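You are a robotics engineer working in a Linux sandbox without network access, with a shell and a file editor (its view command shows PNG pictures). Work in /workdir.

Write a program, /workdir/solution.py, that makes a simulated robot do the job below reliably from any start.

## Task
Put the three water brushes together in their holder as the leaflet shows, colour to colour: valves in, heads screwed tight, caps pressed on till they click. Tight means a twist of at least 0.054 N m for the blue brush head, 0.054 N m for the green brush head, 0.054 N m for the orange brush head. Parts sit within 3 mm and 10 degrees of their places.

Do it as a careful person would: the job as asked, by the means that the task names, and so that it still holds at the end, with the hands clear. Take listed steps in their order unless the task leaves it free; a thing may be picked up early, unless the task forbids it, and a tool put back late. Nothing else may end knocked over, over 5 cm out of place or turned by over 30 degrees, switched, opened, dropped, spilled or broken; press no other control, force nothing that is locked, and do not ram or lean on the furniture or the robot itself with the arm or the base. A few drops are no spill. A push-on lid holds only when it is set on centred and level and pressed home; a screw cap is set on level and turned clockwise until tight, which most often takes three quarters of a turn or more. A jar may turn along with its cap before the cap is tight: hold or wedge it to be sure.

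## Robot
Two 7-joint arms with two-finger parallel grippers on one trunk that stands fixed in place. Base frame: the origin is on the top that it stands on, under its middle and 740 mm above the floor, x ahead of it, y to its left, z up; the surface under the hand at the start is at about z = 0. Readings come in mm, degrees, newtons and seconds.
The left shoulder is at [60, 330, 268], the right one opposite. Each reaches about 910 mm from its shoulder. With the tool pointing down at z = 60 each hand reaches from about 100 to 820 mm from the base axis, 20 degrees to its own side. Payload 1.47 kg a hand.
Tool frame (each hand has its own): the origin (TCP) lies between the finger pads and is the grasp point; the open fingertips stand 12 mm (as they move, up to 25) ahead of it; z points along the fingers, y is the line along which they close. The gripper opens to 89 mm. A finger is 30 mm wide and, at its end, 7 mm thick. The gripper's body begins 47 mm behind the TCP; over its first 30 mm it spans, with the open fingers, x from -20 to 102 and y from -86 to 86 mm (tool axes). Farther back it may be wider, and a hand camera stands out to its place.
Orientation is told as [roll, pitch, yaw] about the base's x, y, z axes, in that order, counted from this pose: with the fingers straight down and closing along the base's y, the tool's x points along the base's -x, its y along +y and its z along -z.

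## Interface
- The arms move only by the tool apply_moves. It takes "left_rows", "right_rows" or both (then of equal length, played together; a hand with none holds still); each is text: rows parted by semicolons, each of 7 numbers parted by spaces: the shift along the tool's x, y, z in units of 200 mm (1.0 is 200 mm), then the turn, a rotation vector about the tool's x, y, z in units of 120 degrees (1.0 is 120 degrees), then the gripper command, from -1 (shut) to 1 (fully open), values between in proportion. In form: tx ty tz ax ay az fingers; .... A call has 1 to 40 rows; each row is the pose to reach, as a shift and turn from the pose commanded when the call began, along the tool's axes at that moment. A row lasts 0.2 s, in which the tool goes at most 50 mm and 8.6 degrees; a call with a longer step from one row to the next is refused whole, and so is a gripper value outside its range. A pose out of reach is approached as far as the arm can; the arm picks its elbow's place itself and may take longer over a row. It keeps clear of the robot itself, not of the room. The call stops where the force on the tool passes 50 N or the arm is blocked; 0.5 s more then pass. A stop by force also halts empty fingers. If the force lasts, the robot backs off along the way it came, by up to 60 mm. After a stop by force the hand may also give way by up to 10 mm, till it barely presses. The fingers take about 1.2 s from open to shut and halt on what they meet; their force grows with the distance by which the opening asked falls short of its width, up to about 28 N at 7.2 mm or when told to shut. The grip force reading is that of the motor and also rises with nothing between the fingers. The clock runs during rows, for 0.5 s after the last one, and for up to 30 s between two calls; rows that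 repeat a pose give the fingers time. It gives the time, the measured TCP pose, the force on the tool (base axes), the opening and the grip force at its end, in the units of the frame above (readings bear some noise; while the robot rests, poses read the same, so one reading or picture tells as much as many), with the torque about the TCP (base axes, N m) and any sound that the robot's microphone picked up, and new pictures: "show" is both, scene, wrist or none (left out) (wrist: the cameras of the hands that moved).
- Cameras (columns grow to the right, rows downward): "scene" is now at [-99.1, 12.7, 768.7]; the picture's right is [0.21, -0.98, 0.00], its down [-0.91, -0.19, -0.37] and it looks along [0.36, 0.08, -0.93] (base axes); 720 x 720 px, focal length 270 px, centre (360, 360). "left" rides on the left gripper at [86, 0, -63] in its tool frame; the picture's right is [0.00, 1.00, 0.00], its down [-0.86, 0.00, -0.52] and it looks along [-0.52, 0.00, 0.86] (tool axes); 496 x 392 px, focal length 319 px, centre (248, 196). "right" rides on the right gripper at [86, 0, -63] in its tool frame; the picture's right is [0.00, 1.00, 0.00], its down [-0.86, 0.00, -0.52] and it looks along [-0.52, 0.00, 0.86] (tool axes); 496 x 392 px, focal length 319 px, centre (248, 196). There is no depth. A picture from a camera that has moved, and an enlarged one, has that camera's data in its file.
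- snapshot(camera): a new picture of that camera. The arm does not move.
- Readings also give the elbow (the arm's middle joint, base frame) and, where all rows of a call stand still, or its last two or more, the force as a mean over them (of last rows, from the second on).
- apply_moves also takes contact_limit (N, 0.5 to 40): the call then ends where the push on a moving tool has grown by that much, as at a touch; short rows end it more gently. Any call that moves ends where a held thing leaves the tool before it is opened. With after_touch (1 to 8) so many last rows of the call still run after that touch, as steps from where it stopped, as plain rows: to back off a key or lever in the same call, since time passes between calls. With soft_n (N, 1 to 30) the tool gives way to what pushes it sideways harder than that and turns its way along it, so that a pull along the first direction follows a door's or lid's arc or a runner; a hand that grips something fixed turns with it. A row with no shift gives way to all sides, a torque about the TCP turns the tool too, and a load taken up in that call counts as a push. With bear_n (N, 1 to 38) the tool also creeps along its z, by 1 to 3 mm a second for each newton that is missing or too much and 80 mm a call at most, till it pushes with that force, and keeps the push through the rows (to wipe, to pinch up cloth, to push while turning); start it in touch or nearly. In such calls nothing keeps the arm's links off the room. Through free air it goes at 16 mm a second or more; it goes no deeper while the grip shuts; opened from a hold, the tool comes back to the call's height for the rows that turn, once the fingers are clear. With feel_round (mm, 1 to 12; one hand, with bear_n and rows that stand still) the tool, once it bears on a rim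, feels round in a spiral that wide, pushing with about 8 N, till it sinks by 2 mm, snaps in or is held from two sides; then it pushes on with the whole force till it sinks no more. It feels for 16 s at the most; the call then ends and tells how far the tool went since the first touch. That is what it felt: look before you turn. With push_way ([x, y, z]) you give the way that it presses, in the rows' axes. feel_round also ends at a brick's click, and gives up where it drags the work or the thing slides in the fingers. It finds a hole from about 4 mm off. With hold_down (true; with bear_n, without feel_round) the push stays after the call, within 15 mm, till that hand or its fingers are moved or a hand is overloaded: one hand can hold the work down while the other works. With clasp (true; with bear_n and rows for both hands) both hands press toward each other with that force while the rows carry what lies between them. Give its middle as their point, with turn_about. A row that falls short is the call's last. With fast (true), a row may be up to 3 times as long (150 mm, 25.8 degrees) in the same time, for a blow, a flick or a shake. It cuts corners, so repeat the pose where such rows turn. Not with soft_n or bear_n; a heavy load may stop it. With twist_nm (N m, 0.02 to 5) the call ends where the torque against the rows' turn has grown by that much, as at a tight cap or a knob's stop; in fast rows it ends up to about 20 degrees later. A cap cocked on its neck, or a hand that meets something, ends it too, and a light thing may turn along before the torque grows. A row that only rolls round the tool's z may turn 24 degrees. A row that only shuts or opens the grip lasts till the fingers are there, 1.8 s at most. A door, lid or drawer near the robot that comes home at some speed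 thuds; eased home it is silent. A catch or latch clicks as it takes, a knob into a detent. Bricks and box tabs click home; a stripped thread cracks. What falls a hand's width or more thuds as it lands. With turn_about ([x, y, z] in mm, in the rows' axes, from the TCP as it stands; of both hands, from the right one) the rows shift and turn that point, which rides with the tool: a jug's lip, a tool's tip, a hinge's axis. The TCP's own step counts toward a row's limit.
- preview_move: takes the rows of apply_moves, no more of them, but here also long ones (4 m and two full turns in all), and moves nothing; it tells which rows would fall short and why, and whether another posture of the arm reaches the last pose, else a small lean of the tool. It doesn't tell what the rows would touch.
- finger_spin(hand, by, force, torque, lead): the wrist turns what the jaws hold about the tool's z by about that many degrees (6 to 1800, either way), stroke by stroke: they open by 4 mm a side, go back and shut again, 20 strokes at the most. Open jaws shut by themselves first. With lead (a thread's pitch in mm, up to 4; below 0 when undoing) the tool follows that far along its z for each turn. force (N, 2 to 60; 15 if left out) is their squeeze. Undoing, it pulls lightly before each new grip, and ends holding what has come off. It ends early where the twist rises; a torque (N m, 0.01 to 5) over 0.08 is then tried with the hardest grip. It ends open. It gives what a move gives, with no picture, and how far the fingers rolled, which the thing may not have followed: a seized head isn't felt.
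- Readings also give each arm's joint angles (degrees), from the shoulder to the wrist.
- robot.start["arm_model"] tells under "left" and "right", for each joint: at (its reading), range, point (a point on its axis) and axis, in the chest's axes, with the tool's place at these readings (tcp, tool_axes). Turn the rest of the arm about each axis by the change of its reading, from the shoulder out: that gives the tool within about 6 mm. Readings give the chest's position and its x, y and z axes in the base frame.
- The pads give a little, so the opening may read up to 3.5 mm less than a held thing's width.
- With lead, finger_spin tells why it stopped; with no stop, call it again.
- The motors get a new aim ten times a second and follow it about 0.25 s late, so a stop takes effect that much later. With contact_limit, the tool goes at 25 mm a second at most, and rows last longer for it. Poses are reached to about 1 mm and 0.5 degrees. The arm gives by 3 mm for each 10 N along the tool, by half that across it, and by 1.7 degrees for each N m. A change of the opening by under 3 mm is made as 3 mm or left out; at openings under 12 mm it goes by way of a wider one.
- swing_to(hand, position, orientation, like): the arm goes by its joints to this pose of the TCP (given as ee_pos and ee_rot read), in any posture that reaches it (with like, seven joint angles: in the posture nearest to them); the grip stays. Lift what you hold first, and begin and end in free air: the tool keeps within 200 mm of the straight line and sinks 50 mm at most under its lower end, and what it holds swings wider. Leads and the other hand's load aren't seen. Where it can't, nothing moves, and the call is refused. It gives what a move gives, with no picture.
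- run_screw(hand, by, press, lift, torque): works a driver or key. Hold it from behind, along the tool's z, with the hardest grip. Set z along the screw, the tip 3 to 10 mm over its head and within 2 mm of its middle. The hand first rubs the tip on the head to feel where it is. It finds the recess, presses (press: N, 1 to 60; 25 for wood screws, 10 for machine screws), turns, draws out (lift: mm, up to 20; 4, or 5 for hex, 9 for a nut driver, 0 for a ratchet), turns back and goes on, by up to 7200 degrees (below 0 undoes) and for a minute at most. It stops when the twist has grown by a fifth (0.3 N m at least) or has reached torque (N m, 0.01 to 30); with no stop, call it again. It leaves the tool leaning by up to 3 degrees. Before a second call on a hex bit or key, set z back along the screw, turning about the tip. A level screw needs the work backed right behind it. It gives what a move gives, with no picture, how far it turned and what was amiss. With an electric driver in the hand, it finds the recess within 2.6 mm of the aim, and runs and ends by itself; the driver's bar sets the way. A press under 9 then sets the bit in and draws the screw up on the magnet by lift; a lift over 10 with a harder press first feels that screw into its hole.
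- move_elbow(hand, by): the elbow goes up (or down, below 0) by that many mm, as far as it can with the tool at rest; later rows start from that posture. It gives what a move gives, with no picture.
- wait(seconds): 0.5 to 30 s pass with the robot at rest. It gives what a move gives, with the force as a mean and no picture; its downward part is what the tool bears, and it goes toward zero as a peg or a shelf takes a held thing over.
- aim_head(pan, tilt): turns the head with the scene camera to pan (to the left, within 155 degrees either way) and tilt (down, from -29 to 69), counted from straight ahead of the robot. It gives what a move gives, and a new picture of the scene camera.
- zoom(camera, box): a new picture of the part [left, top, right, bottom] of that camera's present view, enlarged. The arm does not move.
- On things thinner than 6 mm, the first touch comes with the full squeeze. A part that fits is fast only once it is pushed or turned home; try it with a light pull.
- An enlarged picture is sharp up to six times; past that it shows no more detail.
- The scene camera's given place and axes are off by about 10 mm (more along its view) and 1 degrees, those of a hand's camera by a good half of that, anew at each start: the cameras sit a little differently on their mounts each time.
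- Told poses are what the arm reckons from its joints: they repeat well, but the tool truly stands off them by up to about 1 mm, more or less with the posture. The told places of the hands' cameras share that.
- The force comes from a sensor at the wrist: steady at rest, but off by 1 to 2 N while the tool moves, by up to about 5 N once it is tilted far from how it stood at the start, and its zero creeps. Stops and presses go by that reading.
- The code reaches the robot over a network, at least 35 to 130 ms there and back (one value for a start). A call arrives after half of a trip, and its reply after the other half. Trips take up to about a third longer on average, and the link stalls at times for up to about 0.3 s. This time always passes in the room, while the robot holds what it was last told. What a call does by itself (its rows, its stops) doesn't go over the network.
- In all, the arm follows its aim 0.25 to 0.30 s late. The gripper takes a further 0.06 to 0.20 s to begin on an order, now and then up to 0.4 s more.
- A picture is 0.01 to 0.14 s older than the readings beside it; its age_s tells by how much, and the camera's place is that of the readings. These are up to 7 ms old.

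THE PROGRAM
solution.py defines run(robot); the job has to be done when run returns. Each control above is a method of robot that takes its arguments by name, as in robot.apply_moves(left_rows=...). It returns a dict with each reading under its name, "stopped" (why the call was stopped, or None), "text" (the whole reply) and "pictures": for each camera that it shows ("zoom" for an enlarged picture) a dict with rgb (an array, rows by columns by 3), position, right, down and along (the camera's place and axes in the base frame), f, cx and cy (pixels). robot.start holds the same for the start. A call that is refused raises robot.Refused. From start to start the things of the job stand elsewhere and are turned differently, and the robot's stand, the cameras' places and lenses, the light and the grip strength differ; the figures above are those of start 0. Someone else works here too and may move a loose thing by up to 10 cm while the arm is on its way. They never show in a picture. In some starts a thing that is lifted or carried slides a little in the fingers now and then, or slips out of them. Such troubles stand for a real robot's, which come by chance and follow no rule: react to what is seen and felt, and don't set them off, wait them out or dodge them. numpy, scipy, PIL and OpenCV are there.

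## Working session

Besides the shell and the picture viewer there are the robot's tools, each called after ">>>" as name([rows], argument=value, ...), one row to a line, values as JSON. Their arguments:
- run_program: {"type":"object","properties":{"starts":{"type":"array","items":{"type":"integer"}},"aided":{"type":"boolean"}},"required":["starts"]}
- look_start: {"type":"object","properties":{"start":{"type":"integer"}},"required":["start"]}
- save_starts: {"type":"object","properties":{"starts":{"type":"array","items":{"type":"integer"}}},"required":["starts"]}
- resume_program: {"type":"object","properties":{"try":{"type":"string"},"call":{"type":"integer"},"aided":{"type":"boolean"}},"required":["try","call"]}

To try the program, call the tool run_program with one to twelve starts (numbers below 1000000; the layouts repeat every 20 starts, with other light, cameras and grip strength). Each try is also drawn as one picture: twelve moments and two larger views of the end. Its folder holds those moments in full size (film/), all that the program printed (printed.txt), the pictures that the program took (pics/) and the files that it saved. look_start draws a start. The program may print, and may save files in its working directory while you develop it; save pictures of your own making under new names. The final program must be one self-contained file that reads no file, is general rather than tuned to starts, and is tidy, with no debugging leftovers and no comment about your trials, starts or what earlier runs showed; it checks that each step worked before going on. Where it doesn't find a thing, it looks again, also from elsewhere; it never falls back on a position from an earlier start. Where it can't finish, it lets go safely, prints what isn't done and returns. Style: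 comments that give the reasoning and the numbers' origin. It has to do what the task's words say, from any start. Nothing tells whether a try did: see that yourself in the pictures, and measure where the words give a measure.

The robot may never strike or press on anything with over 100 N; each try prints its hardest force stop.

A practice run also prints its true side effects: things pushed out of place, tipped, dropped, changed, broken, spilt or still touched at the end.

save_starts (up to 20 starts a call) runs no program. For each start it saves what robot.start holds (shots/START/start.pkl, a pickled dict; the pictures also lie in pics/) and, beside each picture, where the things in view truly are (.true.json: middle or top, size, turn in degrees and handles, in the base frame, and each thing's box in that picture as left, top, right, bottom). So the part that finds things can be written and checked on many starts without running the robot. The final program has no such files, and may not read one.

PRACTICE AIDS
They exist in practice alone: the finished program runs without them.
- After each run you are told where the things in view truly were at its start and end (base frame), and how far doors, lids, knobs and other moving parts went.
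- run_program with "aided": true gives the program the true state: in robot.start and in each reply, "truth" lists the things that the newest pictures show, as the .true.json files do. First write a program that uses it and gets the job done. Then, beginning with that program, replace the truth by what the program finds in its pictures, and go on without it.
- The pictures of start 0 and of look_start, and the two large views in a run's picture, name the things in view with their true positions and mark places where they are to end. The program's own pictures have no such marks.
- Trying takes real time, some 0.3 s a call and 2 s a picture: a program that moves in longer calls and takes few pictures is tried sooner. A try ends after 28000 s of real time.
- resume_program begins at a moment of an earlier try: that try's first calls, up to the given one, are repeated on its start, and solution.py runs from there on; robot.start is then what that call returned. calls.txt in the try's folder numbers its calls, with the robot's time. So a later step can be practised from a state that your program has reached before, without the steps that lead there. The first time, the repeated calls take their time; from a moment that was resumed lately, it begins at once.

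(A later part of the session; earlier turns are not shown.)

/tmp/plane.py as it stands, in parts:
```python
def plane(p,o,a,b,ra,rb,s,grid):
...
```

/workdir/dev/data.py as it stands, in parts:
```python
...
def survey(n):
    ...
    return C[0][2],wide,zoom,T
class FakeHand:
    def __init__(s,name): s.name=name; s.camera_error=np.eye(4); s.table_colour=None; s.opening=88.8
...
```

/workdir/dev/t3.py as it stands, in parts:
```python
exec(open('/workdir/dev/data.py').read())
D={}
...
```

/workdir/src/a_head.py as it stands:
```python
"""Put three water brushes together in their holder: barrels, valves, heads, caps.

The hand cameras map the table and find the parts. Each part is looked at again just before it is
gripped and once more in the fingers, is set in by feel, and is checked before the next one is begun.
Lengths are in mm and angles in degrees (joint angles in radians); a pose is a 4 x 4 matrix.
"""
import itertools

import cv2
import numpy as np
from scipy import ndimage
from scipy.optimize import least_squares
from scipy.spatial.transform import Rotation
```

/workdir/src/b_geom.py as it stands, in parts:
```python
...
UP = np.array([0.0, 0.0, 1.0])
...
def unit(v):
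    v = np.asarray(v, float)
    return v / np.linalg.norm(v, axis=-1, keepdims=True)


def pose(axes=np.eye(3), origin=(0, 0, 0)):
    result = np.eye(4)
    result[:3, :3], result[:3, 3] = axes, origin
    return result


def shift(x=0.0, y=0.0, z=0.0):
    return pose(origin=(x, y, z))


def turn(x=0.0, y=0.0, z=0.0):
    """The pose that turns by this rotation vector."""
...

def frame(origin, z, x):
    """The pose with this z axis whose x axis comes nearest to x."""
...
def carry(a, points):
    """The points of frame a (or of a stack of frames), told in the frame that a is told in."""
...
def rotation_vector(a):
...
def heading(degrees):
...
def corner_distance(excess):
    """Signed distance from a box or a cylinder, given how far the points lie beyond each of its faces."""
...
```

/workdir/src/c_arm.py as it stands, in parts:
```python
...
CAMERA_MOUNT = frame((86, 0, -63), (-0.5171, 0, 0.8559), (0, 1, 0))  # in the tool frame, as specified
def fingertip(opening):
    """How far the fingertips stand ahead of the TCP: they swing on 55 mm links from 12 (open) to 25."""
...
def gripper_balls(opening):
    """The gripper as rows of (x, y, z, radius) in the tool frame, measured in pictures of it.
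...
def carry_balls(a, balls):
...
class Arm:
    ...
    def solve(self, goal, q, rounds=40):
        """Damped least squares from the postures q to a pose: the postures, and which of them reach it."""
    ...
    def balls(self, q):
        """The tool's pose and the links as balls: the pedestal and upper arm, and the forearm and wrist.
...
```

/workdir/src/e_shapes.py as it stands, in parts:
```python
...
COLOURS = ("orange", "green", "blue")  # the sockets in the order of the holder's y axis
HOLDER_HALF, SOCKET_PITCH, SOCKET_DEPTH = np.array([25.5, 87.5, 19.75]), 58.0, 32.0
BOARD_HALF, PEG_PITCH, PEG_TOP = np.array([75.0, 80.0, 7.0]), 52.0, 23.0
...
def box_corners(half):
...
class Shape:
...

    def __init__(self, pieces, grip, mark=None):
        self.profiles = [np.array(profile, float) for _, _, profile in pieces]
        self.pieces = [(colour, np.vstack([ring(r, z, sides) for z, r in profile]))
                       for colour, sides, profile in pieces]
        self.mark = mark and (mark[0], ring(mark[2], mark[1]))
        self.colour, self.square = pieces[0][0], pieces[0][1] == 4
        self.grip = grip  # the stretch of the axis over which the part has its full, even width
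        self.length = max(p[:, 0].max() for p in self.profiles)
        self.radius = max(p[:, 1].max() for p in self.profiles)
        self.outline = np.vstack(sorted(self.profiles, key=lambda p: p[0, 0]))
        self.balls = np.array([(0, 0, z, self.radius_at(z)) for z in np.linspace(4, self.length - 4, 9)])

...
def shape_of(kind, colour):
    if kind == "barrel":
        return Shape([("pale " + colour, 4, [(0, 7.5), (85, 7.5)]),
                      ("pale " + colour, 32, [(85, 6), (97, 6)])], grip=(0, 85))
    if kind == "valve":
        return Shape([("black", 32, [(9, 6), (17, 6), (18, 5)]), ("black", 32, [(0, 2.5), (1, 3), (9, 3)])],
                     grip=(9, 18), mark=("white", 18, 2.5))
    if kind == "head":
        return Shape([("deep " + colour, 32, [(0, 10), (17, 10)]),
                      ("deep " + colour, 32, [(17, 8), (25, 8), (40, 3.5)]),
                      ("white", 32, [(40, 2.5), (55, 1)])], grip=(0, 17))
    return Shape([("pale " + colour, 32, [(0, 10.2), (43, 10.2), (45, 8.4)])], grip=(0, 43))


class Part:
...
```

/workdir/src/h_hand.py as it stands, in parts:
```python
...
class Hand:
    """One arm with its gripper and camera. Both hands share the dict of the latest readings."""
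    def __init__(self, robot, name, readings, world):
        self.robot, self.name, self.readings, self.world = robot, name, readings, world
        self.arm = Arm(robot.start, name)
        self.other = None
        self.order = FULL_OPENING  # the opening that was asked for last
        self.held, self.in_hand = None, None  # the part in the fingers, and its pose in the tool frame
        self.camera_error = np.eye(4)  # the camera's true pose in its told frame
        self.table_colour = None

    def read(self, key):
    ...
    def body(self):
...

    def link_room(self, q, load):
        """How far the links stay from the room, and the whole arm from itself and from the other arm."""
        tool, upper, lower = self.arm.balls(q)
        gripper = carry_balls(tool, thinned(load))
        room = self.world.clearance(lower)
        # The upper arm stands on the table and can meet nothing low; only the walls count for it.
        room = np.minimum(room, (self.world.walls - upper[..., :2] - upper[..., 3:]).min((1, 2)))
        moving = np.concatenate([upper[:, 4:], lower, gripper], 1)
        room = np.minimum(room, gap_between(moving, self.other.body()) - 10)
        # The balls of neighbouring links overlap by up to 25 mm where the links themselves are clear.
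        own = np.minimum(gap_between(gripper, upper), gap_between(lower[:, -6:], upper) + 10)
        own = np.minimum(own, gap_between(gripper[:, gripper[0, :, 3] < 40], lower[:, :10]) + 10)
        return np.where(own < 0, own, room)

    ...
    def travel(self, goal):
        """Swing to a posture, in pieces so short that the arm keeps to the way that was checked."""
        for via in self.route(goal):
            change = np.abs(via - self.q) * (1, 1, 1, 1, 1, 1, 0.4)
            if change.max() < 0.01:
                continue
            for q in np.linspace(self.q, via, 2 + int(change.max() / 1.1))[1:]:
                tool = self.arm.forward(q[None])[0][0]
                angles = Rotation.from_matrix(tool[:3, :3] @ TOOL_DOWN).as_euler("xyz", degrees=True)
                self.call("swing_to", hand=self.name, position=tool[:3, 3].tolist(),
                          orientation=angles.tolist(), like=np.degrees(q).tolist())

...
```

View /workdir/pics/m.png

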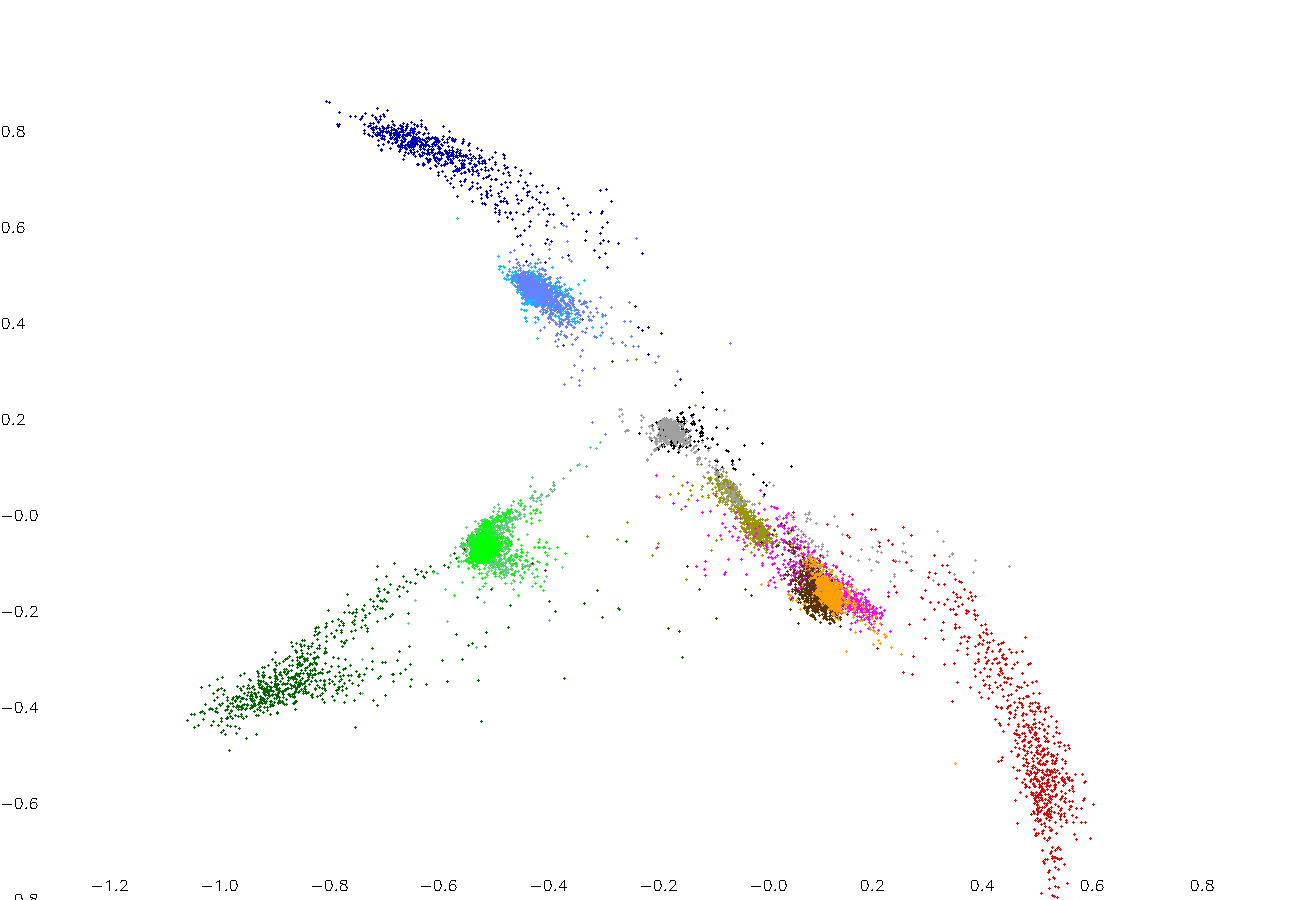

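```bash
cd /workdir && cat > src/f_picture.py <<'EOF'

# ---------------------------------------------------------------------------------------------------
# Pictures, and fitting a known shape to them
# ---------------------------------------------------------------------------------------------------

# Colours as (log red/green, log blue/green) less the same of the table, which cancels the light's and the
# camera's cast. The holder's and the peg board's wood has the tint of the pale orange parts.
TINTS = {"table": [(0.01, -0.01), (-0.05, 0.06)], "white": [(-0.16, 0.19)],
         "pale orange": [(0.14, -0.15)], "deep orange": [(0.52, -0.5), (0.42, -0.27)],
         "pale green": [(-0.48, -0.06)], "deep green": [(-0.84, -0.35), (-0.7, -0.22)],
         "pale blue": [(-0.38, 0.47)], "deep blue": [(-0.58, 0.77), (-0.46, 0.67)]}


def tint(rgb):
    logs = np.log(rgb + 6)  # the 6 keeps the grain of dark pixels from looking like colour
    return logs[..., ::2] - logs[..., 1:2]


def ramp(value, low, high):
    return np.clip((value - low) / (high - low), 0, 1)


class Picture:
    def __init__(self, data, hand):
        self.hand, self.rgb = hand, np.asarray(data["rgb"], np.float32)
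        self.told = frame(data["position"], data["along"], data["right"])
        self.focal, self.centre = data["f"], np.array([data["cx"], data["cy"]]) - 0.5
        self.size = np.array(self.rgb.shape[1::-1])
        self.opening, self.robot_balls = hand.opening, hand.occluders()

    @property
    def camera(self):
        return self.told @ self.hand.camera_error

    def project(self, points):
        camera = self.camera
        seen = (points - camera[:3, 3]) @ camera[:3, :3]
        return seen[..., :2] / np.maximum(seen[..., 2:], 1) * self.focal + self.centre

    def sample(self, image, pixels):
        pixels = pixels.astype(np.float32)
        return cv2.remap(image, pixels[..., 0], pixels[..., 1], cv2.INTER_LINEAR, borderMode=cv2.BORDER_REPLICATE)

    def inside(self, pixels):
        return ((pixels > 2) & (pixels < self.size - 3)).all(-1)

    @functools.cached_property
    def likeness(self):
        """For each colour, how much each pixel looks like it, from 0 to 1."""
        smooth = cv2.GaussianBlur(self.rgb, (0, 0), 0.7 if self.focal < 500 else 1.2)
        tints = tint(smooth) - self.hand.table_tint
        odds = {name: np.exp(-np.min([np.linalg.norm(tints - t, axis=-1) for t in samples], 0) / 0.035)
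                for name, samples in TINTS.items()}
        total = sum(odds.values())
        maps = {name: value / total for name, value in odds.items()}
        light = smooth.max(-1) / np.percentile(smooth.max(-1), 70)
        maps["black"] = ramp(light, 0.5, 0.28) * (maps["white"] + maps["table"] + maps["pale orange"] / 2)
        maps["white"] = maps["white"] * ramp(light, 0.45, 0.75)
        maps["table"] = maps["table"] * ramp(light, 0.2, 0.35)
        maps["finger"] = ramp(smooth.mean(-1), 105, 60)
        return {name: value.astype(np.float32) for name, value in maps.items()}

    @functools.cached_property
    def robot_mask(self):
        mask, camera = np.zeros(self.rgb.shape[:2], np.uint8), self.camera
        depths = (self.robot_balls[:, :3] - camera[:3, 3]) @ camera[:3, 2]
        for pixel, radius, depth in zip(self.project(self.robot_balls[:, :3]), self.robot_balls[:, 3], depths):
            if depth > 2 * radius and np.abs(pixel).max() < 2e4:
                cv2.circle(mask, np.round(pixel).astype(int).tolist(), int((radius + 1.5) * self.focal / depth), 1, -1)
        return mask

    def edges(self, pixels, normals, reach, colour):
        """Search along the outward normals for the place where a colour ends: its offset and how sure it is.

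        The colour says which edge is meant; the sharpest change of the raw picture nearby says where it lies.
        """
        pitch = max(0.25, reach / 24)
        steps = np.arange(-reach - 4, reach + 4, pitch)
        lines = pixels[:, None] + normals[:, None] * steps[:, None]
        side = normals[:, None, ::-1] * (1, -1)

        def profile(image, width, order):
            along = np.mean([self.sample(image, lines + k * side) for k in (-1, 0, 1)], 0)
            along = ndimage.gaussian_filter1d(along, width / pitch, axis=1, order=order, mode="nearest")
            return along * (2.5 * width / pitch) ** order  # a step of height 1 gives a slope of about 1

        width = max(1.5, reach / 5)
        ending = np.maximum(-profile(self.likeness[colour], width, 1), 0)
        ending += 0.1 * profile(self.likeness[colour], width, 0)  # an edge against a like colour counts a little
        change = np.linalg.norm(profile(np.sqrt(self.rgb), max(0.7, pitch), 1), axis=-1)
        score = ending ** 0.7 * np.sqrt(change) * (np.abs(steps) <= reach)
        near = np.abs(steps - steps[score.argmax(1), None]) <= max(1, pitch)
        rows, best = np.arange(len(pixels)), np.clip((change * near).argmax(1), 1, len(steps) - 2)
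        a, b, c = (change[rows, best + k] for k in (-1, 0, 1))
        offsets = steps[best] + pitch * np.clip((a - c) / (2 * (a - 2 * b + c) - 1e-9), -1, 1)
        return offsets, ramp(ending[rows, best], 0, 0.3) * ramp(b, 0.1, 0.5)


def silhouette(pieces, place, picture):
    """Points along the outline of a body of convex pieces, with the outward normals in the picture."""
    hulls, result = [], []
    for _, corners in pieces:
        pixels = picture.project(carry(place, corners)).astype(np.float32)
        order = cv2.convexHull(pixels, returnPoints=False)[:, 0]
        hulls.append((corners[np.r_[order, order[0]]], pixels[np.r_[order, order[0]]]))
    for index, (corners, pixels) in enumerate(hulls):
        sides = np.diff(pixels, axis=0) + 1e-6
        run = np.r_[0, np.cumsum(np.linalg.norm(sides, axis=1))]
        count = int(np.clip(run[-1] / 4, 12, 110))
        at = (np.arange(count) + 0.5) * run[-1] / count
        points = np.column_stack([np.interp(at, run, c) for c in corners.T])
        normals = unit(sides[np.searchsorted(run, at) - 1, ::-1] * (1, -1))
        beyond = picture.project(carry(place, points)) + 1.5 * normals
        free = np.ones(count, bool)
        for other, (_, hull) in enumerate(hulls):
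            if other != index:
                outward = np.diff(hull, axis=0)[:, ::-1] * (1, -1)
                free &= (((beyond[:, None] - hull[:-1]) * outward).sum(-1) > 0).any(1)
        result.append((pieces[index][0], points[free], normals[free]))
    return result


class Sighting:
    """The edges that one picture shows near a model's outline, within a reach in mm."""

    def __init__(self, outline, place, picture, reach, hidden=None):
        self.picture = picture
        self.scale = picture.focal / max(np.linalg.norm(place[:3, 3] - picture.camera[:3, 3]), 100)
        found = [np.zeros((0, 8))]
        for colour, points, normals in outline(place, picture):
            pixels = picture.project(carry(place, points))
            keep = picture.inside(pixels)
            if hidden is not None and keep.any():
                keep &= ~hidden(carry(place, points), picture)
            if keep.any():
                offsets, sure = picture.edges(pixels[keep], normals[keep], max(2.0, reach * self.scale), colour)
                found.append(np.column_stack([points[keep], pixels[keep] + offsets[:, None] * normals[keep],
                                              normals[keep], sure]))
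        self.points, self.pixels, self.normals, sure = np.split(np.vstack(found), [3, 5, 7], 1)
        self.sure, self.noise = sure[:, 0], max(0.6, reach * self.scale / 4)

    def misses(self, place):
        return ((self.picture.project(carry(place, self.points)) - self.pixels) * self.normals).sum(1) / self.noise


def nudged(place, change):
    return place @ shift(*change[:3]) @ turn(*change[3:])


def least_misses(misses, sure, change, spread):
    """One robust Gauss-Newton step that also keeps the change within its spread; with the misses left."""
    now = misses(change)
    slopes = np.column_stack([(misses(change + 0.01 * e) - now) / 0.01 for e in np.eye(len(change))])
    step, stiffness = np.zeros(len(change)), np.asarray(spread, float) ** -2
    for _ in range(8):
        # Neighbouring edge points err together, so six of them count as one measurement.
        weights = sure / (1 + (now + slopes @ step) ** 2) / 6
        step = -np.linalg.solve(slopes.T @ (weights[:, None] * slopes) + np.diag(stiffness),
                                slopes.T @ (weights * now) + stiffness * change)
    return change + step, now + slopes @ step


def fit(outline, start, pictures, spread, reaches, hidden=None):
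    """Move a model from its start pose till its outline lies on the edges in the pictures.

    outline(pose, picture) lists (colour, points, normals); spread says how far (mm along, degrees about the
    model's axes) the start may be off; each reach (mm) is one round of searching for the edges.
    Gives the pose, and the share of the outline that lies on an edge.
    """
    change, support = np.zeros(6), 0.0
    for reach in reaches:
        seen = [Sighting(outline, nudged(start, change), picture, reach, hidden) for picture in pictures]
        sure = np.concatenate([s.sure for s in seen])
        if len(sure) < 8:
            return start, 0.0
        change, left = least_misses(lambda c: np.concatenate([s.misses(nudged(start, c)) for s in seen]),
                                    sure, change, spread)
        support = np.mean(sure / (1 + (left / 1.5) ** 4))
    return nudged(start, change), support


def calibrate(hand, pictures, landmarks=(), hidden=None):
    """Find how the camera sits on its mount.

    The open fingers, whose place in the tool frame is known, fix it for things near the hand. Landmarks
    (outline, pose) that must stand still between the pictures fix its aim for things farther off.
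    """
    y, tip = pictures[0].opening / 2, fingertip(pictures[0].opening)
    # The edges that stand against the background: the pad's end, its two long sides, the end's near side.
    edges = [((10, y, tip - 0.56), (-10, y, tip - 0.56), 12), ((-14.8, y, tip - 6), (-14.8, y, tip - 22), 12),
             ((16.1, y + 6.46, tip - 17), (16.1, y + 6.46, tip - 5), 12),
             ((15.1, y + 6, tip - 1.19), (15.1, y + 3, tip - 1.19), 3)]
    lines = [(np.linspace(a, b, n) * (1, side, 1), side) for a, b, n in edges for side in (-1, 1)]

    def fingers(place, picture):
        ways = [side * unit(np.diff(picture.project(p[:2]), axis=0)[0]) for p, side in lines]
        normals = [np.tile((-way[1], way[0]), (len(p), 1)) for way, (p, _) in zip(ways, lines)]
        return [("finger", np.vstack([p for p, _ in lines]), np.vstack(normals))]

    # The fingers stand still in all pictures, while the background averages out.
    still = copy.copy(pictures[0])
    still.rgb, still.told = np.mean([p.rgb for p in pictures], 0), CAMERA_MOUNT
    still.__dict__.pop("likeness", None)
    models = [(fingers, np.eye(4), [still], None)] + [(*mark, pictures, hidden) for mark in landmarks]
    change = np.zeros(6 * len(models))
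    change[:6] = np.r_[hand.camera_error[:3, 3], rotation_vector(hand.camera_error)]

    def places(c):
        hand.camera_error = nudged(np.eye(4), c[:6])
        return [np.eye(4)] + [nudged(place, c[6 * k + 6:6 * k + 12]) for k, (_, place) in enumerate(landmarks)]

    def misses(c):
        return np.concatenate([s.misses(place) for place, some in zip(places(c), seen) for s in some])

    # The mount is specified to about 5 mm and half a degree; landmarks stand level on the table.
    spread = (5, 5, 8, 0.5, 0.5, 0.5) + (5, 5, 1, 0.1, 0.1, 2) * len(landmarks)
    for reach in (4, 3, 2, 1.5, 1, 0.6) if landmarks else (14, 10, 6, 3, 1.5, 0.8, 0.6):
        seen = [[Sighting(outline, place, p, reach if outline is not fingers or not landmarks else 0.6, hide)
                 for p in shown] for place, (outline, _, shown, hide) in zip(places(change), models)]
        sure = np.concatenate([s.sure * (4 if s.picture is still else 1) for some in seen for s in some])
        change, _ = least_misses(misses, sure, change, spread)
    return places(change)[1:]

EOF
cat > src/g_see.py <<'EOF'

# ---------------------------------------------------------------------------------------------------
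# Finding things on the table
# ---------------------------------------------------------------------------------------------------

MAP_POINTS = MAP_CORNER + MAP_CELL * np.moveaxis(np.indices(MAP_SHAPE), 0, -1)
# The holder's frame lies in its top, at the middle socket, with the colour patches on the -x side.
PATCHES = [("deep " + colour, box_corners((6.5, 16, 0)) + (-17.5, (k - 1) * SOCKET_PITCH, 0))
           for k, colour in enumerate(COLOURS)]
BOARD = [("pale orange", box_corners(BOARD_HALF))]


def outline_of(pieces, mark=None):
    def outline(place, picture):
        found = silhouette(pieces, place, picture)
        if mark is not None and unit(picture.camera[:3, 3] - carry(place, mark[1])[0]) @ place[:3, 2] > 0.4:
            found += silhouette([mark], place, picture)
        return found
    return outline


def plan_views(pictures, colour, height, world):
    """Each picture's likeness to a colour, laid on a level plane, with where the picture shows that plane."""
    points = np.dstack([MAP_POINTS, np.full(MAP_SHAPE, height)])
    for picture in pictures:
        pixels = picture.project(points)
        shown = picture.inside(pixels)
        shown[shown] = ~world.hidden(points[shown], picture)
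        yield picture.sample(picture.likeness[colour], pixels) * shown, shown


def plan_view(pictures, colour, height, world):
    values, shown = zip(*plan_views(pictures, colour, height, world))
    return (np.sum(values, 0) / (np.sum(shown, 0) + 0.2)).astype(np.float32)


def best_match(pieces, maps, yaws):
    """Where the pieces, seen from above, are most filled with their colours and least surrounded by them.

    Gives each cell's best score, up to 1, and the yaw that has it.
    """
    size = int(max(np.linalg.norm(corners[:, :2], axis=1).max() for _, corners in pieces) / MAP_CELL) + 6
    scores = []
    for yaw in yaws:
        parts = []
        for colour in maps:
            inner = np.zeros((2 * size + 1,) * 2, np.uint8)
            for corners in (corners for name, corners in pieces if name == colour):
                cells = carry(turn(z=yaw), corners)[:, 1::-1] / MAP_CELL + size
                cv2.fillConvexPoly(inner, cv2.convexHull(np.round(cells * 16).astype(np.int32)), 1, shift=4)
            around = cv2.dilate(inner, disc(8)) - cv2.dilate(inner, disc(2))
            parts.append(cv2.filter2D(maps[colour], -1, inner / inner.sum() - around / around.sum()))
        scores.append(np.min(parts, 0))
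    return np.max(scores, 0), np.asarray(yaws)[np.argmax(scores, 0)]


def disc(radius):
    return cv2.getStructuringElement(cv2.MORPH_ELLIPSE, (2 * int(radius / MAP_CELL) + 1,) * 2)


def find_fixture(pieces, height, pictures, world, yaws):
    """The pose of a large thing that stands level, or None."""
    maps = {colour: plan_view(pictures, colour, height, world) for colour, _ in pieces}
    score, yaw = best_match(pieces, maps, yaws)
    cell = np.unravel_index(score.argmax(), MAP_SHAPE)
    start = shift(*MAP_POINTS[cell], height) @ turn(z=yaw[cell])
    place, support = fit(outline_of(pieces), start, pictures, (6, 6, 0.5, 0.1, 0.1, 4), (7, 5, 3, 2), world.hidden)
    return place if score.max() > 0.25 and support > 0.3 else None


def add_holder(world, place):
    world.holder = place
    world.boxes["holder"] = (place @ shift(z=-HOLDER_HALF[2]), HOLDER_HALF)
    for side in (-1, 1):  # the metal tabs by which it is bolted down, and their bolts
        foot = place @ shift(0, side * (HOLDER_HALF[1] + 10), -2 * HOLDER_HALF[2])
        world.boxes[f"tab {side}"], world.boxes[f"bolt {side}"] = (foot, (11, 10, 2.5)), (foot, (4, 4, 6))


def add_board(world, place, pictures):
    """The peg board has a row of holes, a row of thin pegs and a row of thick ones."""
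    def darkness(side):
        holes = carry(place, [(side * PEG_PITCH, k * PEG_PITCH, BOARD_HALF[2]) for k in (-1, 0, 1)])[None]
        return sum((p.sample(p.rgb, p.project(holes)).sum(-1) * p.inside(p.project(holes))).sum() for p in pictures)

    world.boxes["board"] = (place, BOARD_HALF)
    for row, k in itertools.product((0, max((-1, 1), key=darkness)), (-1, 0, 1)):
        peg = place @ shift(row * PEG_PITCH, k * PEG_PITCH, -BOARD_HALF[2])
        world.boxes[f"peg {abs(row)} {k}"] = (peg, (6.5, 6.5, PEG_TOP) if row else (5, 5, PEG_TOP))


def map_table(world, pictures, pedestals):
    """Whatever is neither seen as bare table nor known is clutter, and the table ends at walls."""
    bare = np.any([cv2.blur(value, (3, 3)) > 0.6 for value, _ in plan_views(pictures, "table", 0, world)], 0)
    labels, _ = ndimage.label(cv2.morphologyEx(bare.astype(np.uint8), cv2.MORPH_OPEN, disc(6)))
    bare = labels == np.bincount(labels[labels > 0]).argmax()
    for axis in (0, 1):
        world.walls[axis] = MAP_CORNER[axis] + MAP_CELL * np.flatnonzero(bare.sum(1 - axis) > 15).max()
    points = np.dstack([MAP_POINTS, np.full(MAP_SHAPE, 5.0)])
    known = bare | (world.box_distance(points) < 25)
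    for pedestal in pedestals:
        known |= np.linalg.norm(MAP_POINTS - pedestal[:2], axis=-1) < 90
    clutter = cv2.morphologyEx((~known).astype(np.uint8), cv2.MORPH_OPEN, disc(26))  # drops the loose parts
    clutter = cv2.dilate(clutter, disc(16)).astype(bool) & ~known  # and gives back the corners that it rounded
    world.clutter = MAP_CELL * (ndimage.distance_transform_edt(~clutter) - ndimage.distance_transform_edt(clutter))
    world.floor = 0.0


def lying(shape, middle, yaw):
    """The pose of a part that lies with its middle at this point; a head rests on its base and its tip."""
    axis = heading(yaw) - UP * np.sin(np.radians(shape.droop))
    return frame(middle, axis, UP) @ shift(z=-shape.length / 2)


def candidates(part, pictures, world):
    """Poses where the wide pictures show something of the part's colour and size, the likeliest first."""
    shape, found = part.shape, []
    for ground in (0, 2 * BOARD_HALF[2]):
        if part.kind == "valve":
            model, yaws, height = shift(z=-shape.length / 2), [0], ground + 13
        else:
            model, yaws, height = lying(shape, (0, 0, 0), 0), range(0, 360, 10), ground + shape.radius
        points = np.dstack([MAP_POINTS, np.full(MAP_SHAPE, height)])
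        others = world.part_distance(points, without=part)
        free = (world.clutter > 2) & (world.box_distance(points + 2 * UP) > 0)
        free &= world.pedestal_distance(points) > 0
        view = plan_view(pictures, shape.colour, height, world) * free * (others > 2)
        pieces = [(colour, carry(model, corners)) for colour, corners in shape.pieces]
        score, yaw = best_match(pieces, {shape.colour: view}, yaws)
        score *= free * (others > 4) * (ground == 0 or world.box_distance(points - ground * UP) < 10)
        for _ in range(4):
            cell = np.unravel_index(score.argmax(), MAP_SHAPE)
            middle = shift(*MAP_POINTS[cell], ground + (9 if part.kind == "valve" else shape.radius))
            found.append((score[cell], middle @ turn(z=yaw[cell]) @ model))
            score[np.linalg.norm(MAP_POINTS - MAP_POINTS[cell], axis=-1) < 18] = 0
    return sorted((entry for entry in found if entry[0] > 0.08), key=lambda entry: -entry[0])

EOF
python - <<'EOF'
import re
p='/workdir/src/a_head.py'; s=open(p).read(); s=s.replace("import itertools\n","import copy\nimport functools\nimport itertools\n").replace("from scipy.optimize import least_squares\n",""); open(p,'w').write(s)
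p='/workdir/src/e_shapes.py'; s=open(p).read()
s=s.replace("def __init__(self, pieces, grip, mark=None):","def __init__(self, pieces, grip, mark=None, droop=0.0):").replace("        self.length = max(","        self.droop = droop  # how far the axis dips when the part lies on the table\n        self.length = max(")
s=s.replace('(55, 1)])], grip=(0, 17))','(55, 1)])], grip=(0, 17), droop=8)').replace('grip=(9, 18), mark=("white", 18, 2.5))','grip=(9, 18), mark=("white", 18, 2.5), droop=-18)')
open(p,'w').write(s)
p='/workdir/src/h_hand.py'; s=open(p).read(); s=s.replace("self.table_colour = None","self.table_tint = np.zeros(2, np.float32)")
s=s.replace("    def link_room(",'''    def occluders(self):
        """What of the robot may stand in this hand's pictures: its fingers, its pedestal, the other arm."""
        fingers = gripper_balls(self.opening)
        return np.vstack([carry_balls(self.tool, fingers[fingers[:, 3] < 20]), self.body()[:4], self.other.body()])

    def link_room(''')
open(p,'w').write(s)
EOF
cat > src/d_world.py <<'EOF'

# ---------------------------------------------------------------------------------------------------
# What is in the way
# ---------------------------------------------------------------------------------------------------

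MAP_CORNER, MAP_CELL, MAP_SHAPE = np.array([-20.0, -400.0]), 2.0, (380, 520)


class World:
    """The obstacles, as signed distances."""

    def __init__(self):
        # Till the table is mapped the hands stay at the height at which they start, above all on it.
        self.floor, self.walls, self.clutter = 270.0, np.array([600.0, 470.0]), None
        # Boxes are (pose, half sizes). The head's mast stands between the arms: foot, foot plate and pole.
        self.boxes = {"foot": (shift(), (48, 48, 75)), "plate": (shift(-15, 0, 88), (85, 30, 22)),
                      "pole": (shift(-45), (75, 38, 900))}
        self.pedestals, self.parts, self.holder = [], [], None

    def box_distance(self, points):
        return np.min([corner_distance(np.abs((points - place[:3, 3]) @ place[:3, :3]) - half)
                       for place, half in self.boxes.values()], 0)

    def part_distance(self, points, without=None):
        return np.min([np.full(points.shape[:-1], np.inf)] + [
            part.distance(points) for part in self.parts if part is not without and part.pose is not None], 0)

    def pedestal_distance(self, points):
        return np.min([np.linalg.norm(points[..., :2] - p[:2], axis=-1) for p in self.pedestals], 0) - 64

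    def distance(self, points, without=None):
        gaps = [points[..., 2] - self.floor, (self.walls - points[..., :2]).min(-1),
                self.box_distance(points), self.part_distance(points, without)]
        if self.clutter is not None:
            # What is not known more exactly is taken to be as bad as the leaflet's easel on top of the
            # palette: 40 mm straight up from its outline, then rising at 68 degrees to 280 mm.
            cells = np.moveaxis((points[..., :2] - MAP_CORNER) / MAP_CELL, -1, 0)
            side = ndimage.map_coordinates(self.clutter, cells, order=1, mode="nearest") - 3
            height = points[..., 2]
            gaps.append(np.max([side, 0.927 * side + 0.375 * (height - 40), height - 280], 0))
        return np.min(gaps, 0)

    def clearance(self, balls, without=None):
        return (self.distance(balls[..., :3], without) - balls[..., 3]).min(-1)

    def hidden(self, points, picture):
        """Which of these points the robot, a tall box or a standing barrel hides in a picture."""
        eye = picture.camera[:3, 3]
        hidden = picture.robot_mask[tuple(np.clip(picture.project(points), 0, picture.size - 1)
                                          .round().astype(int).T[::-1])] > 0
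        boxes = [box for name, box in self.boxes.items() if name in ("foot", "plate", "pole", "holder", "board")]
        boxes += [(part.pose @ shift(z=part.shape.length / 2), (11, 11, part.shape.length / 2))
                  for part in self.parts if part.seated]
        ends = points + 2 * unit(eye - points)  # a point on a box's own face is not hidden by it
        for place, half in boxes:
            first, way = (eye - place[:3, 3]) @ place[:3, :3], (ends - eye) @ place[:3, :3] + 1e-9
            crossings = np.stack([(-np.array(half) - first) / way, (half - first) / way])
            hidden |= np.maximum(crossings.min(0).max(-1), 0) < np.minimum(crossings.max(0).min(-1), 1)
        return hidden

EOF
cat > dev/data.py.new <<'EOF'
EOF
rm dev/data.py.new; python - <<'EOF'
s=open('/workdir/dev/data.py').read(); s=s[:s.index('class FakeHand')]
s+='''
class FakeRobot:
    def __init__(s,start): s.start=start
def rig(start):
    rd=dict(start); world=World(); r=FakeRobot(start)
    L,R=[Hand(r,n,rd,world) for n in('left','right')]; L.other,R.other=R,L; world.pedestals=[L.arm.shoulder,R.arm.shoulder]
    return rd,world,{'left':L,'right':R}
def pictures_of(n):
    st,wide,zoom,T=survey(n); rd,world,H=rig(st); W=[];Z=[]
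    for out,src in((W,wide),(Z,zoom)):
        for h,p,r in src: rd.update(r); out.append(Picture(p,H[h]))
    for h in H.values():
        own=[p for p in W if p.hand is h]
        g=np.dstack([MAP_POINTS,np.zeros(MAP_SHAPE)])[50:210:4,75:435:4]
        h.table_tint=np.median(np.vstack([tint(p.sample(p.rgb,p.project(g)))[p.inside(p.project(g))] for p in own]),0)
        calibrate(h,own)
    return world,H,W,Z,T
'''
open('/workdir/dev/data.py','w').write(s)
EOF
cat > dev/t4.py <<'EOF'
exec(open('/workdir/dev/data.py').read())
import time,sys
def one(n):
    t0=time.time(); world,H,W,Z,T=pictures_of(n); out=[]
    hp=find_fixture(PATCHES,39.5,W,world,range(0,360,6)); add_holder(world,hp)
    bp=find_fixture(BOARD,7,W,world,range(0,180,6))
    tb=[t for t in T if t['name']=='peg board'][0]
    res=[calibrate(h,[p for p in W if p.hand is h],[(outline_of(PATCHES),hp)]+([(outline_of(BOARD),bp)] if bp is not None else []),world.hidden) for h in H.values()]
    hp=fit(outline_of(PATCHES),hp,W,(3,3,.3,.1,.1,2),(2,1.5),world.hidden)[0]; add_holder(world,hp)
    if bp is not None: bp=fit(outline_of(BOARD),bp,W,(3,3,.3,.1,.1,2),(2,1.5),world.hidden)[0]; add_board(world,bp,W)
    map_table(world,W,world.pedestals)
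    f=lambda P:np.r_[P[:3,3],rotation_vector(P)[2]]
    out.append(f"{n} hold {f(hp)} L-R {f(res[0][0])-f(res[1][0])} board {None if bp is None else f(bp)-np.r_[tb['centre'],tb['yaw']+90]} walls {world.walls} rot {[rotation_vector(h.camera_error) for h in H.values()]} {time.time()-t0:.0f}s")
    for kind in('barrel','head','cap','valve'):
        for c in COLOURS:
            part=Part(kind,c); cs=candidates(part,W,world)
            if not cs: out.append(f'   {part} NONE'); continue
            part.pose=cs[0][1]; world.parts.append(part)
            e=min(np.linalg.norm(part.middle[:2]-t['centre'][:2]) for t in T if kind in t['name'] and (c in t['name'] or kind=='valve'))
            far=[s for s,P in cs if np.linalg.norm(P[:2,3]-part.pose[:2,3])>60]
            if e>6 or cs[0][0]<.3 or (kind!='valve' or c=='blue') and far and far[0]>cs[0][0]*.6: out.append(f'   {part} err {e:.0f} {np.array([s for s,_ in cs])}')
    pickle.dump((world,{k:(h.camera_error,h.table_tint) for k,h in H.items()}),open(f'/tmp/w{n}.pkl','wb'))
    return '\n'.join(out)
if __name__=='__main__':
    from multiprocessing import Pool
    cv2.setNumThreads(1)
    for r in Pool(2).imap(one,eval(sys.argv[1])): print(r,flush=True)
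EOF
OMP_NUM_THREADS=1 python dev/t4.py "range(20)" 2>&1 | sed 's/array//g' | cut -c1-230
```

```text
0 hold [265.26  90.53  39.7   -0.8 ] L-R [ 2.02 -1.56 -0.29 -0.02] board [-1.81  1.1  -3.84  0.02] walls [642. 490.] rot [([-0.06, -0.03, -0.19]), ([ 0.6 , -0.04,  0.14])] 9s
   orange barrel err 1 [0.76 0.61 0.58 0.46 0.45 0.44 0.42 0.38]
   green barrel err 1 [0.77 0.63 0.57 0.46 0.25 0.11 0.1 ]
   blue barrel err 1 [0.68 0.55 0.52 0.41 0.27 0.15 0.13 0.13]
   orange cap err 5 [0.65 0.45 0.42 0.42 0.34 0.33 0.29 0.2 ]
   valve of the orange brush err 151 [0.54 0.52 0.45 0.4  0.26 0.26 0.26 0.25]
   valve of the blue brush err 468 [0.45 0.4  0.38 0.37 0.26 0.26 0.26 0.25]
1 hold [315.09  89.74  39.42  -0.06] L-R [ 0.27 -0.05  0.19  0.01] board [ 0.41 -0.77 -4.93  0.32] walls [700. 488.] rot [([ 0.46, -0.15,  0.14]), ([ 0.1 , -0.37,  0.57])] 9s
   orange barrel err 2 [0.77 0.59 0.59 0.45 0.45 0.45 0.41 0.38]
   green barrel err 1 [0.81 0.63 0.61 0.48 0.44 0.43 0.41 0.23]
   blue barrel err 0 [0.79 0.63 0.6  0.47 0.35 0.21 0.18 0.15]
   orange cap err 2 [0.74 0.44 0.44 0.41 0.39 0.37 0.37 0.18]
   valve of the orange brush err 219 [0.58 0.49 0.47 0.42 0.4  0.35 0.33 0.32]
   valve of the green brush err 434 [0.49 0.47 0.47 0.42 0.4  0.35 0.33 0.32]
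   valve of the blue brush err 219 [0.47 0.47 0.42 0.4  0.4  0.35 0.33 0.32]
2 hold [364.93 190.54  39.78  -0.1 ] L-R [ 0.06 -1.52 -0.77  0.15] board [-0.19  1.23 -4.19 -0.04] walls [738. 588.] rot [([-0.12, -0.08,  0.12]), ([-0.1 , -0.17, -0.4 ])] 8s
   orange barrel err 2 [0.65 0.5  0.48 0.48 0.47 0.45 0.42 0.41]
   green barrel err 2 [0.82 0.63 0.63 0.46]
   blue barrel err 1 [0.8  0.64 0.6  0.47 0.18 0.11 0.09 0.08]
   orange cap err 3 [0.67 0.43 0.43 0.41 0.4  0.38 0.35 0.3 ]
   valve of the green brush err 277 [0.35 0.35 0.31 0.3  0.16 0.15 0.15 0.13]
   valve of the blue brush err 284 [0.36 0.35 0.31 0.3  0.16 0.15 0.15 0.13]
3 hold [364.69 139.86  39.08   0.11] L-R [-1.28  0.59 -0.26 -0.04] board [ 0.59 -1.99 -4.84 -0.21] walls [738. 538.] rot [([ 0.21, -0.39, -0.14]), ([ 0.01, -0.17, -0.87])] 7s
   orange barrel err 1 [0.74 0.56 0.55 0.47 0.46 0.45 0.42 0.42]
   green barrel err 0 [0.84 0.64 0.62 0.49 0.39 0.23 0.21 0.2 ]
   blue barrel err 1 [0.77 0.62 0.59 0.47 0.36 0.17 0.12 0.12]
   orange cap err 6 [0.63 0.46 0.43 0.41 0.4  0.32 0.31 0.25]
   valve of the orange brush err 183 [0.55 0.53 0.48 0.42 0.37 0.35 0.3  0.2 ]
   valve of the green brush err 201 [0.53 0.48 0.48 0.42 0.37 0.35 0.3  0.2 ]
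   valve of the blue brush err 232 [0.48 0.48 0.42 0.37 0.36 0.35 0.3  0.2 ]
4 hold [314.92  90.77  38.1   -0.28] L-R [ 1.36  1.11 -0.85 -0.04] board [-0.63 -0.36 -4.72 -0.03] walls [702. 490.] rot [([-0.09,  0.33, -0.11]), ([-0.08, -0.13,  0.29])] 8s
   orange barrel err 3 [0.79 0.6  0.59 0.47 0.43 0.43 0.42 0.41]
   green barrel err 2 [0.84 0.66 0.65 0.49 0.11 0.09]
   blue barrel err 0 [0.76 0.62 0.58 0.48]
   orange cap err 3 [0.63 0.45 0.42 0.39 0.35 0.3  0.28 0.2 ]
   valve of the orange brush err 389 [0.52 0.39 0.35 0.31 0.24 0.24 0.22 0.22]
   valve of the blue brush err 108 [0.35 0.31 0.3  0.29 0.24 0.24 0.22 0.22]
5 hold [365.49 142.06  38.55  -0.1 ] L-R [-0.39  2.24 -1.1   0.12] board [ 0.64  0.26 -4.15  0.01] walls [738. 542.] rot [([-0.05,  0.76, -0.13]), ([0.01, 0.35, 0.25])] 8s
   orange barrel err 3 [0.82 0.63 0.62 0.5  0.47 0.46 0.46 0.45]
   green barrel err 3 [0.76 0.62 0.57 0.47 0.12 0.1 ]
   blue barrel err 1 [0.81 0.64 0.61 0.48 0.22 0.12 0.11]
   orange cap err 7 [0.69 0.46 0.43 0.43 0.41 0.35 0.32 0.25]
   valve of the orange brush err 291 [0.39 0.38 0.35 0.33 0.31 0.22 0.19 0.15]
   valve of the green brush err 278 [0.38 0.38 0.35 0.33 0.31 0.22 0.19 0.15]
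   valve of the blue brush err 114 [0.38 0.35 0.33 0.31 0.3  0.22 0.19 0.15]
6 hold [314.97 140.63  39.72  -0.09] L-R [-0.26 -0.48 -0.43  0.05] board [ 0.43  0.31 -4.55  0.04] walls [720. 538.] rot [([ 0.57, -0.09,  0.01]), ([-0.28,  0.19,  0.14])] 9s
   orange barrel err 1 [0.85 0.66 0.63 0.49 0.45 0.42 0.42 0.41]
   green barrel err 1 [0.78 0.6  0.59 0.45 0.34 0.32 0.22 0.2 ]
   blue barrel err 0 [0.79 0.63 0.59 0.47 0.35 0.18 0.14 0.12]
   orange cap err 1 [0.73 0.44 0.4  0.39 0.37 0.37 0.32 0.18]
   valve of the orange brush err 70 [0.58 0.46 0.4  0.33 0.32 0.27 0.24 0.23]
   valve of the green brush err 56 [0.48 0.46 0.4  0.33 0.32 0.27 0.24 0.23]
   valve of the blue brush err 154 [0.46 0.4  0.33 0.32 0.31 0.27 0.24 0.23]
7 hold [314.19  89.79  39.53  -0.06] L-R [ 0.07  1.03 -0.19  0.03] board [ -0.79  -0.14  -3.92 180.03] walls [696. 488.] rot [([ 0.73, -0.17,  0.2 ]), ([-0.02,  1.03, -0.22])] 9s
   orange barrel err 1 [0.87 0.68 0.65 0.51 0.46 0.45 0.41 0.4 ]
   green barrel err 0 [0.79 0.62 0.58 0.46]
   blue barrel err 3 [0.81 0.64 0.62 0.47 0.44 0.43 0.3  0.22]
   valve of the orange brush err 461 [0.45 0.44 0.44 0.44 0.39 0.22 0.2  0.19]
   valve of the blue brush err 1 [0.44 0.44 0.39 0.35 0.33 0.22 0.2  0.19]
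8 hold [315.06  90.36  39.98  -0.3 ] L-R [ 1.2  -0.09 -0.13 -0.2 ] board [-0.09  0.39 -4.14  0.14] walls [692. 488.] rot [([0.41, 0.14, 0.44]), ([ 0.12, -0.14,  0.41])] 9s
   orange barrel err 1 [0.78 0.59 0.56 0.46 0.44 0.42 0.42 0.38]
   green barrel err 1 [0.85 0.67 0.62 0.51 0.41 0.28 0.25 0.24]
   blue barrel err 0 [0.8  0.64 0.59 0.47 0.13 0.12 0.09 0.09]
   orange cap err 2 [0.61 0.45 0.41 0.38 0.38 0.36 0.34 0.19]
   valve of the orange brush err 267 [0.53 0.5  0.48 0.36 0.35 0.17 0.17 0.17]
   valve of the green brush err 217 [0.5  0.48 0.4  0.36 0.35 0.17 0.17 0.17]
   valve of the blue brush err 309 [0.48 0.4  0.36 0.35 0.34 0.17 0.17 0.17]
9 hold [364.78 141.09  39.78  -0.25] L-R [ 0.81 -1.71 -0.92  0.05] board [-0.37  1.05 -3.56  0.02] walls [738. 538.] rot [([-0.16, -0.48, -0.97]), ([ 0.87, -0.21,  0.22])] 8s
   orange barrel err 1 [0.74 0.59 0.57 0.48 0.47 0.47 0.45 0.45]
   green barrel err 1 [0.81 0.64 0.62 0.47]
   blue barrel err 2 [0.78 0.6  0.6  0.45 0.3  0.19 0.19 0.15]
   orange cap err 3 [0.55 0.44 0.44 0.42 0.41 0.4  0.23 0.19]
   valve of the orange brush err 58 [0.51 0.49 0.48 0.43 0.43 0.42 0.38 0.35]
   valve of the green brush err 67 [0.57 0.52 0.48 0.46 0.43 0.41 0.38 0.35]
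   valve of the blue brush err 76 [0.49 0.48 0.46 0.45 0.43 0.41 0.37 0.35]
10 hold [364.75 140.91  38.81  -0.12] L-R [-0.1   1.36 -0.66  0.25] board [ 0.28 -0.58 -4.27  0.16] walls [738. 540.] rot [([-0.09, -0.36,  0.35]), ([ 0.24,  0.2 , -0.37])] 7s
   orange barrel err 1 [0.72 0.57 0.54 0.46 0.45 0.45 0.43 0.42]
   green barrel err 1 [0.74 0.6  0.55 0.47 0.25 0.17 0.14 0.09]
   blue barrel err 0 [0.79 0.62 0.59 0.47 0.13 0.11 0.09]
   valve of the orange brush err 111 [0.44 0.33 0.32 0.32 0.3  0.18 0.17 0.17]
   valve of the green brush err 144 [0.33 0.32 0.32 0.31 0.3  0.18 0.17 0.17]
   valve of the blue brush err 211 [0.32 0.32 0.31 0.3  0.3  0.18 0.17 0.17]
11 hold [364.45 140.39  39.85  -0.09] L-R [-0.68 -0.8  -0.56 -0.11] board [ 0.04  0.37 -4.49 -0.29] walls [738. 538.] rot [([0.1 , 0.45, 0.42]), ([-0.07, -0.23,  0.15])] 8s
   orange barrel err 1 [0.74 0.54 0.53 0.4  0.39 0.37 0.35 0.34]
   green barrel err 1 [0.82 0.64 0.61 0.48 0.43 0.43 0.43 0.22]
   blue barrel err 0 [0.75 0.61 0.57 0.47 0.33 0.15 0.14 0.12]
   valve of the orange brush err 428 [0.54 0.51 0.46 0.44 0.38 0.36 0.36 0.29]
   valve of the green brush err 82 [0.51 0.46 0.44 0.38 0.37 0.36 0.36 0.29]
   valve of the blue brush err 96 [0.52 0.46 0.44 0.38 0.37 0.36 0.36 0.29]
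12 hold [314.35 190.01  38.88  -0.34] L-R [ 0.98  1.33 -0.4  -0.05] board [ -1.46  -1.71  -5.65 179.76] walls [704. 588.] rot [([ 0.05, -0.17,  0.73]), ([-0.62, -0.57, -0.53])] 7s
   orange barrel err 2 [0.73 0.57 0.57 0.44 0.43 0.39 0.36 0.36]
   green barrel err 1 [0.77 0.59 0.58 0.46 0.09]
   blue barrel err 1 [0.76 0.62 0.56 0.46]
   orange cap err 3 [0.62 0.43 0.41 0.38 0.34 0.32 0.32 0.22]
   valve of the green brush err 282 [0.45 0.44 0.42 0.33 0.29 0.25 0.23 0.23]
   valve of the blue brush err 296 [0.45 0.44 0.42 0.33 0.29 0.25 0.23 0.23]
13 hold [364.59 141.23  39.48   0.07] L-R [-1.19 -0.15 -0.57  0.15] board [ 0.92  0.71 -5.14  0.07] walls [738. 540.] rot [([-0.18, -0.22, -0.55]), ([ 0.07,  0.02, -0.11])] 8s
   orange barrel err 1 [0.77 0.58 0.55 0.47 0.46 0.46 0.44 0.43]
   green barrel err 2 [0.83 0.64 0.62 0.48 0.31 0.18 0.17 0.12]
   blue barrel err 2 [0.83 0.64 0.62 0.48]
   orange cap err 5 [0.62 0.44 0.43 0.41 0.4  0.32 0.29 0.27]
   valve of the orange brush err 121 [0.47 0.37 0.37 0.37 0.31 0.3  0.25 0.16]
   valve of the green brush err 113 [0.43 0.37 0.37 0.37 0.31 0.3  0.25 0.16]
   valve of the blue brush err 2 [0.37 0.37 0.37 0.37 0.31 0.3  0.25 0.16]
14 hold [264.73 140.6   39.03  -0.41] L-R [ 1.01  1.01 -0.27  0.22] board [-2.02 -0.39 -5.45  0.04] walls [642. 538.] rot [([ 0.05,  0.04, -0.41]), ([-0.34, -0.64, -0.05])] 7s
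   orange barrel err 5 [0.72 0.56 0.53 0.41 0.4  0.4  0.39 0.37]
   green barrel err 1 [0.78 0.62 0.59 0.48 0.12 0.09]
   blue barrel err 0 [0.81 0.65 0.61 0.48]
   valve of the green brush err 431 [0.39 0.36 0.34 0.34 0.27 0.25 0.25 0.25]
   valve of the blue brush err 1 [0.36 0.34 0.34 0.33 0.27 0.25 0.25 0.25]
15 hold [364.59 138.85  39.02  -0.45] L-R [ 1.12 -0.68 -0.29 -0.18] board [ -1.5   -1.21  -4.45 180.32] walls [738. 538.] rot [([-1.08, -0.04,  0.4 ]), ([ 0.03, -0.33, -0.25])] 6s
   orange barrel err 1 [0.72 0.55 0.54 0.42 0.4  0.39 0.39 0.35]
   green barrel err 2 [0.74 0.56 0.55 0.42 0.38 0.22 0.21 0.18]
   blue barrel err 1 [0.78 0.62 0.6  0.46]
   valve of the orange brush err 113 [0.57 0.53 0.5  0.49 0.44 0.42 0.4  0.36]
   valve of the green brush err 99 [0.6  0.53 0.5  0.44 0.42 0.42 0.4  0.36]
   valve of the blue brush err 84 [0.6  0.53 0.44 0.42 0.42 0.4  0.36 0.36]
16 hold [264.89 190.83  39.42  -0.21] L-R [-1.55 -1.07 -0.56  0.21] board [ 1.23  1.26 -4.73 -0.1 ] walls [646. 588.] rot [([0.12, 0.06, 0.17]), ([-0.71, -0.15,  0.04])] 6s
   orange barrel err 2 [0.75 0.6  0.58 0.46 0.45 0.43 0.39 0.38]
   green barrel err 3 [0.8  0.63 0.61 0.49 0.49 0.47 0.4  0.25]
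   blue barrel err 0 [0.8  0.65 0.6  0.47 0.38 0.28 0.26 0.14]
   orange cap err 3 [0.61 0.42 0.42 0.4  0.38 0.36 0.34 0.21]
   valve of the orange brush err 90 [0.6  0.53 0.52 0.47 0.47 0.33 0.29 0.27]
   valve of the green brush err 89 [0.59 0.53 0.52 0.47 0.47 0.33 0.29 0.27]
   valve of the blue brush err 88 [0.53 0.52 0.47 0.47 0.44 0.33 0.29 0.27]
17 hold [365.11 138.72  39.87  -0.05] L-R [ 0.33 -1.82 -0.11 -0.07] board [ 0.98 -1.73 -4.17 -0.27] walls [738. 538.] rot [([ 0.04, -0.37,  0.23]), ([-0.46, -0.02,  0.78])] 6s
   orange barrel err 3 [0.74 0.59 0.58 0.45 0.45 0.44 0.4  0.39]
   green barrel err 3 [0.82 0.65 0.6  0.48 0.17 0.11 0.11]
   blue barrel err 2 [0.82 0.64 0.62 0.48]
   valve of the orange brush err 252 [0.46 0.39 0.37 0.36 0.32 0.19 0.19 0.15]
   valve of the green brush err 364 [0.39 0.37 0.36 0.32 0.32 0.19 0.19 0.15]
   valve of the blue brush err 363 [0.38 0.37 0.32 0.32 0.3  0.19 0.19 0.15]
18 hold [364.36 139.06  39.94  -0.16] L-R [ 0.35 -2.04  0.44 -0.08] board [-0.61 -0.37 -4.81  0.06] walls [738. 534.] rot [([ 0.11, -0.57,  0.16]), ([-0.03, -0.41, -0.01])] 6s
   orange barrel err 1 [0.68 0.52 0.49 0.46 0.44 0.44 0.43 0.39]
   green barrel err 2 [0.8  0.63 0.59 0.47 0.08]
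   blue barrel err 2 [0.73 0.59 0.55 0.45 0.11 0.1  0.08]
   orange cap err 6 [0.61 0.44 0.42 0.41 0.41 0.33 0.33 0.29]
   valve of the orange brush err 325 [0.51 0.37 0.36 0.34 0.34 0.26 0.18 0.17]
   valve of the green brush err 89 [0.37 0.36 0.34 0.34 0.31 0.26 0.18 0.17]
   valve of the blue brush err 321 [0.36 0.34 0.34 0.31 0.29 0.26 0.18 0.17]
19 hold [365.49 139.46  39.54  -0.26] L-R [ 1.14 -0.24 -0.29  0.07] board [-0.05 -0.51 -3.8   0.37] walls [738. 538.] rot [([ 0.16,  0.31, -0.05]), ([ 0.32,  0.72, -0.14])] 6s
   orange barrel err 1 [0.67 0.58 0.52 0.5  0.45 0.44 0.42 0.42]
   green barrel err 3 [0.76 0.6  0.58 0.46 0.34 0.29 0.13 0.11]
   blue barrel err 1 [0.76 0.6  0.58 0.46]
   valve of the orange brush err 261 [0.54 0.49 0.36 0.32 0.31 0.19 0.18 0.16]
   valve of the green brush err 257 [0.49 0.38 0.36 0.32 0.31 0.19 0.18 0.16]
   valve of the blue brush err 247 [0.38 0.36 0.32 0.31 0.26 0.19 0.18 0.15]
```

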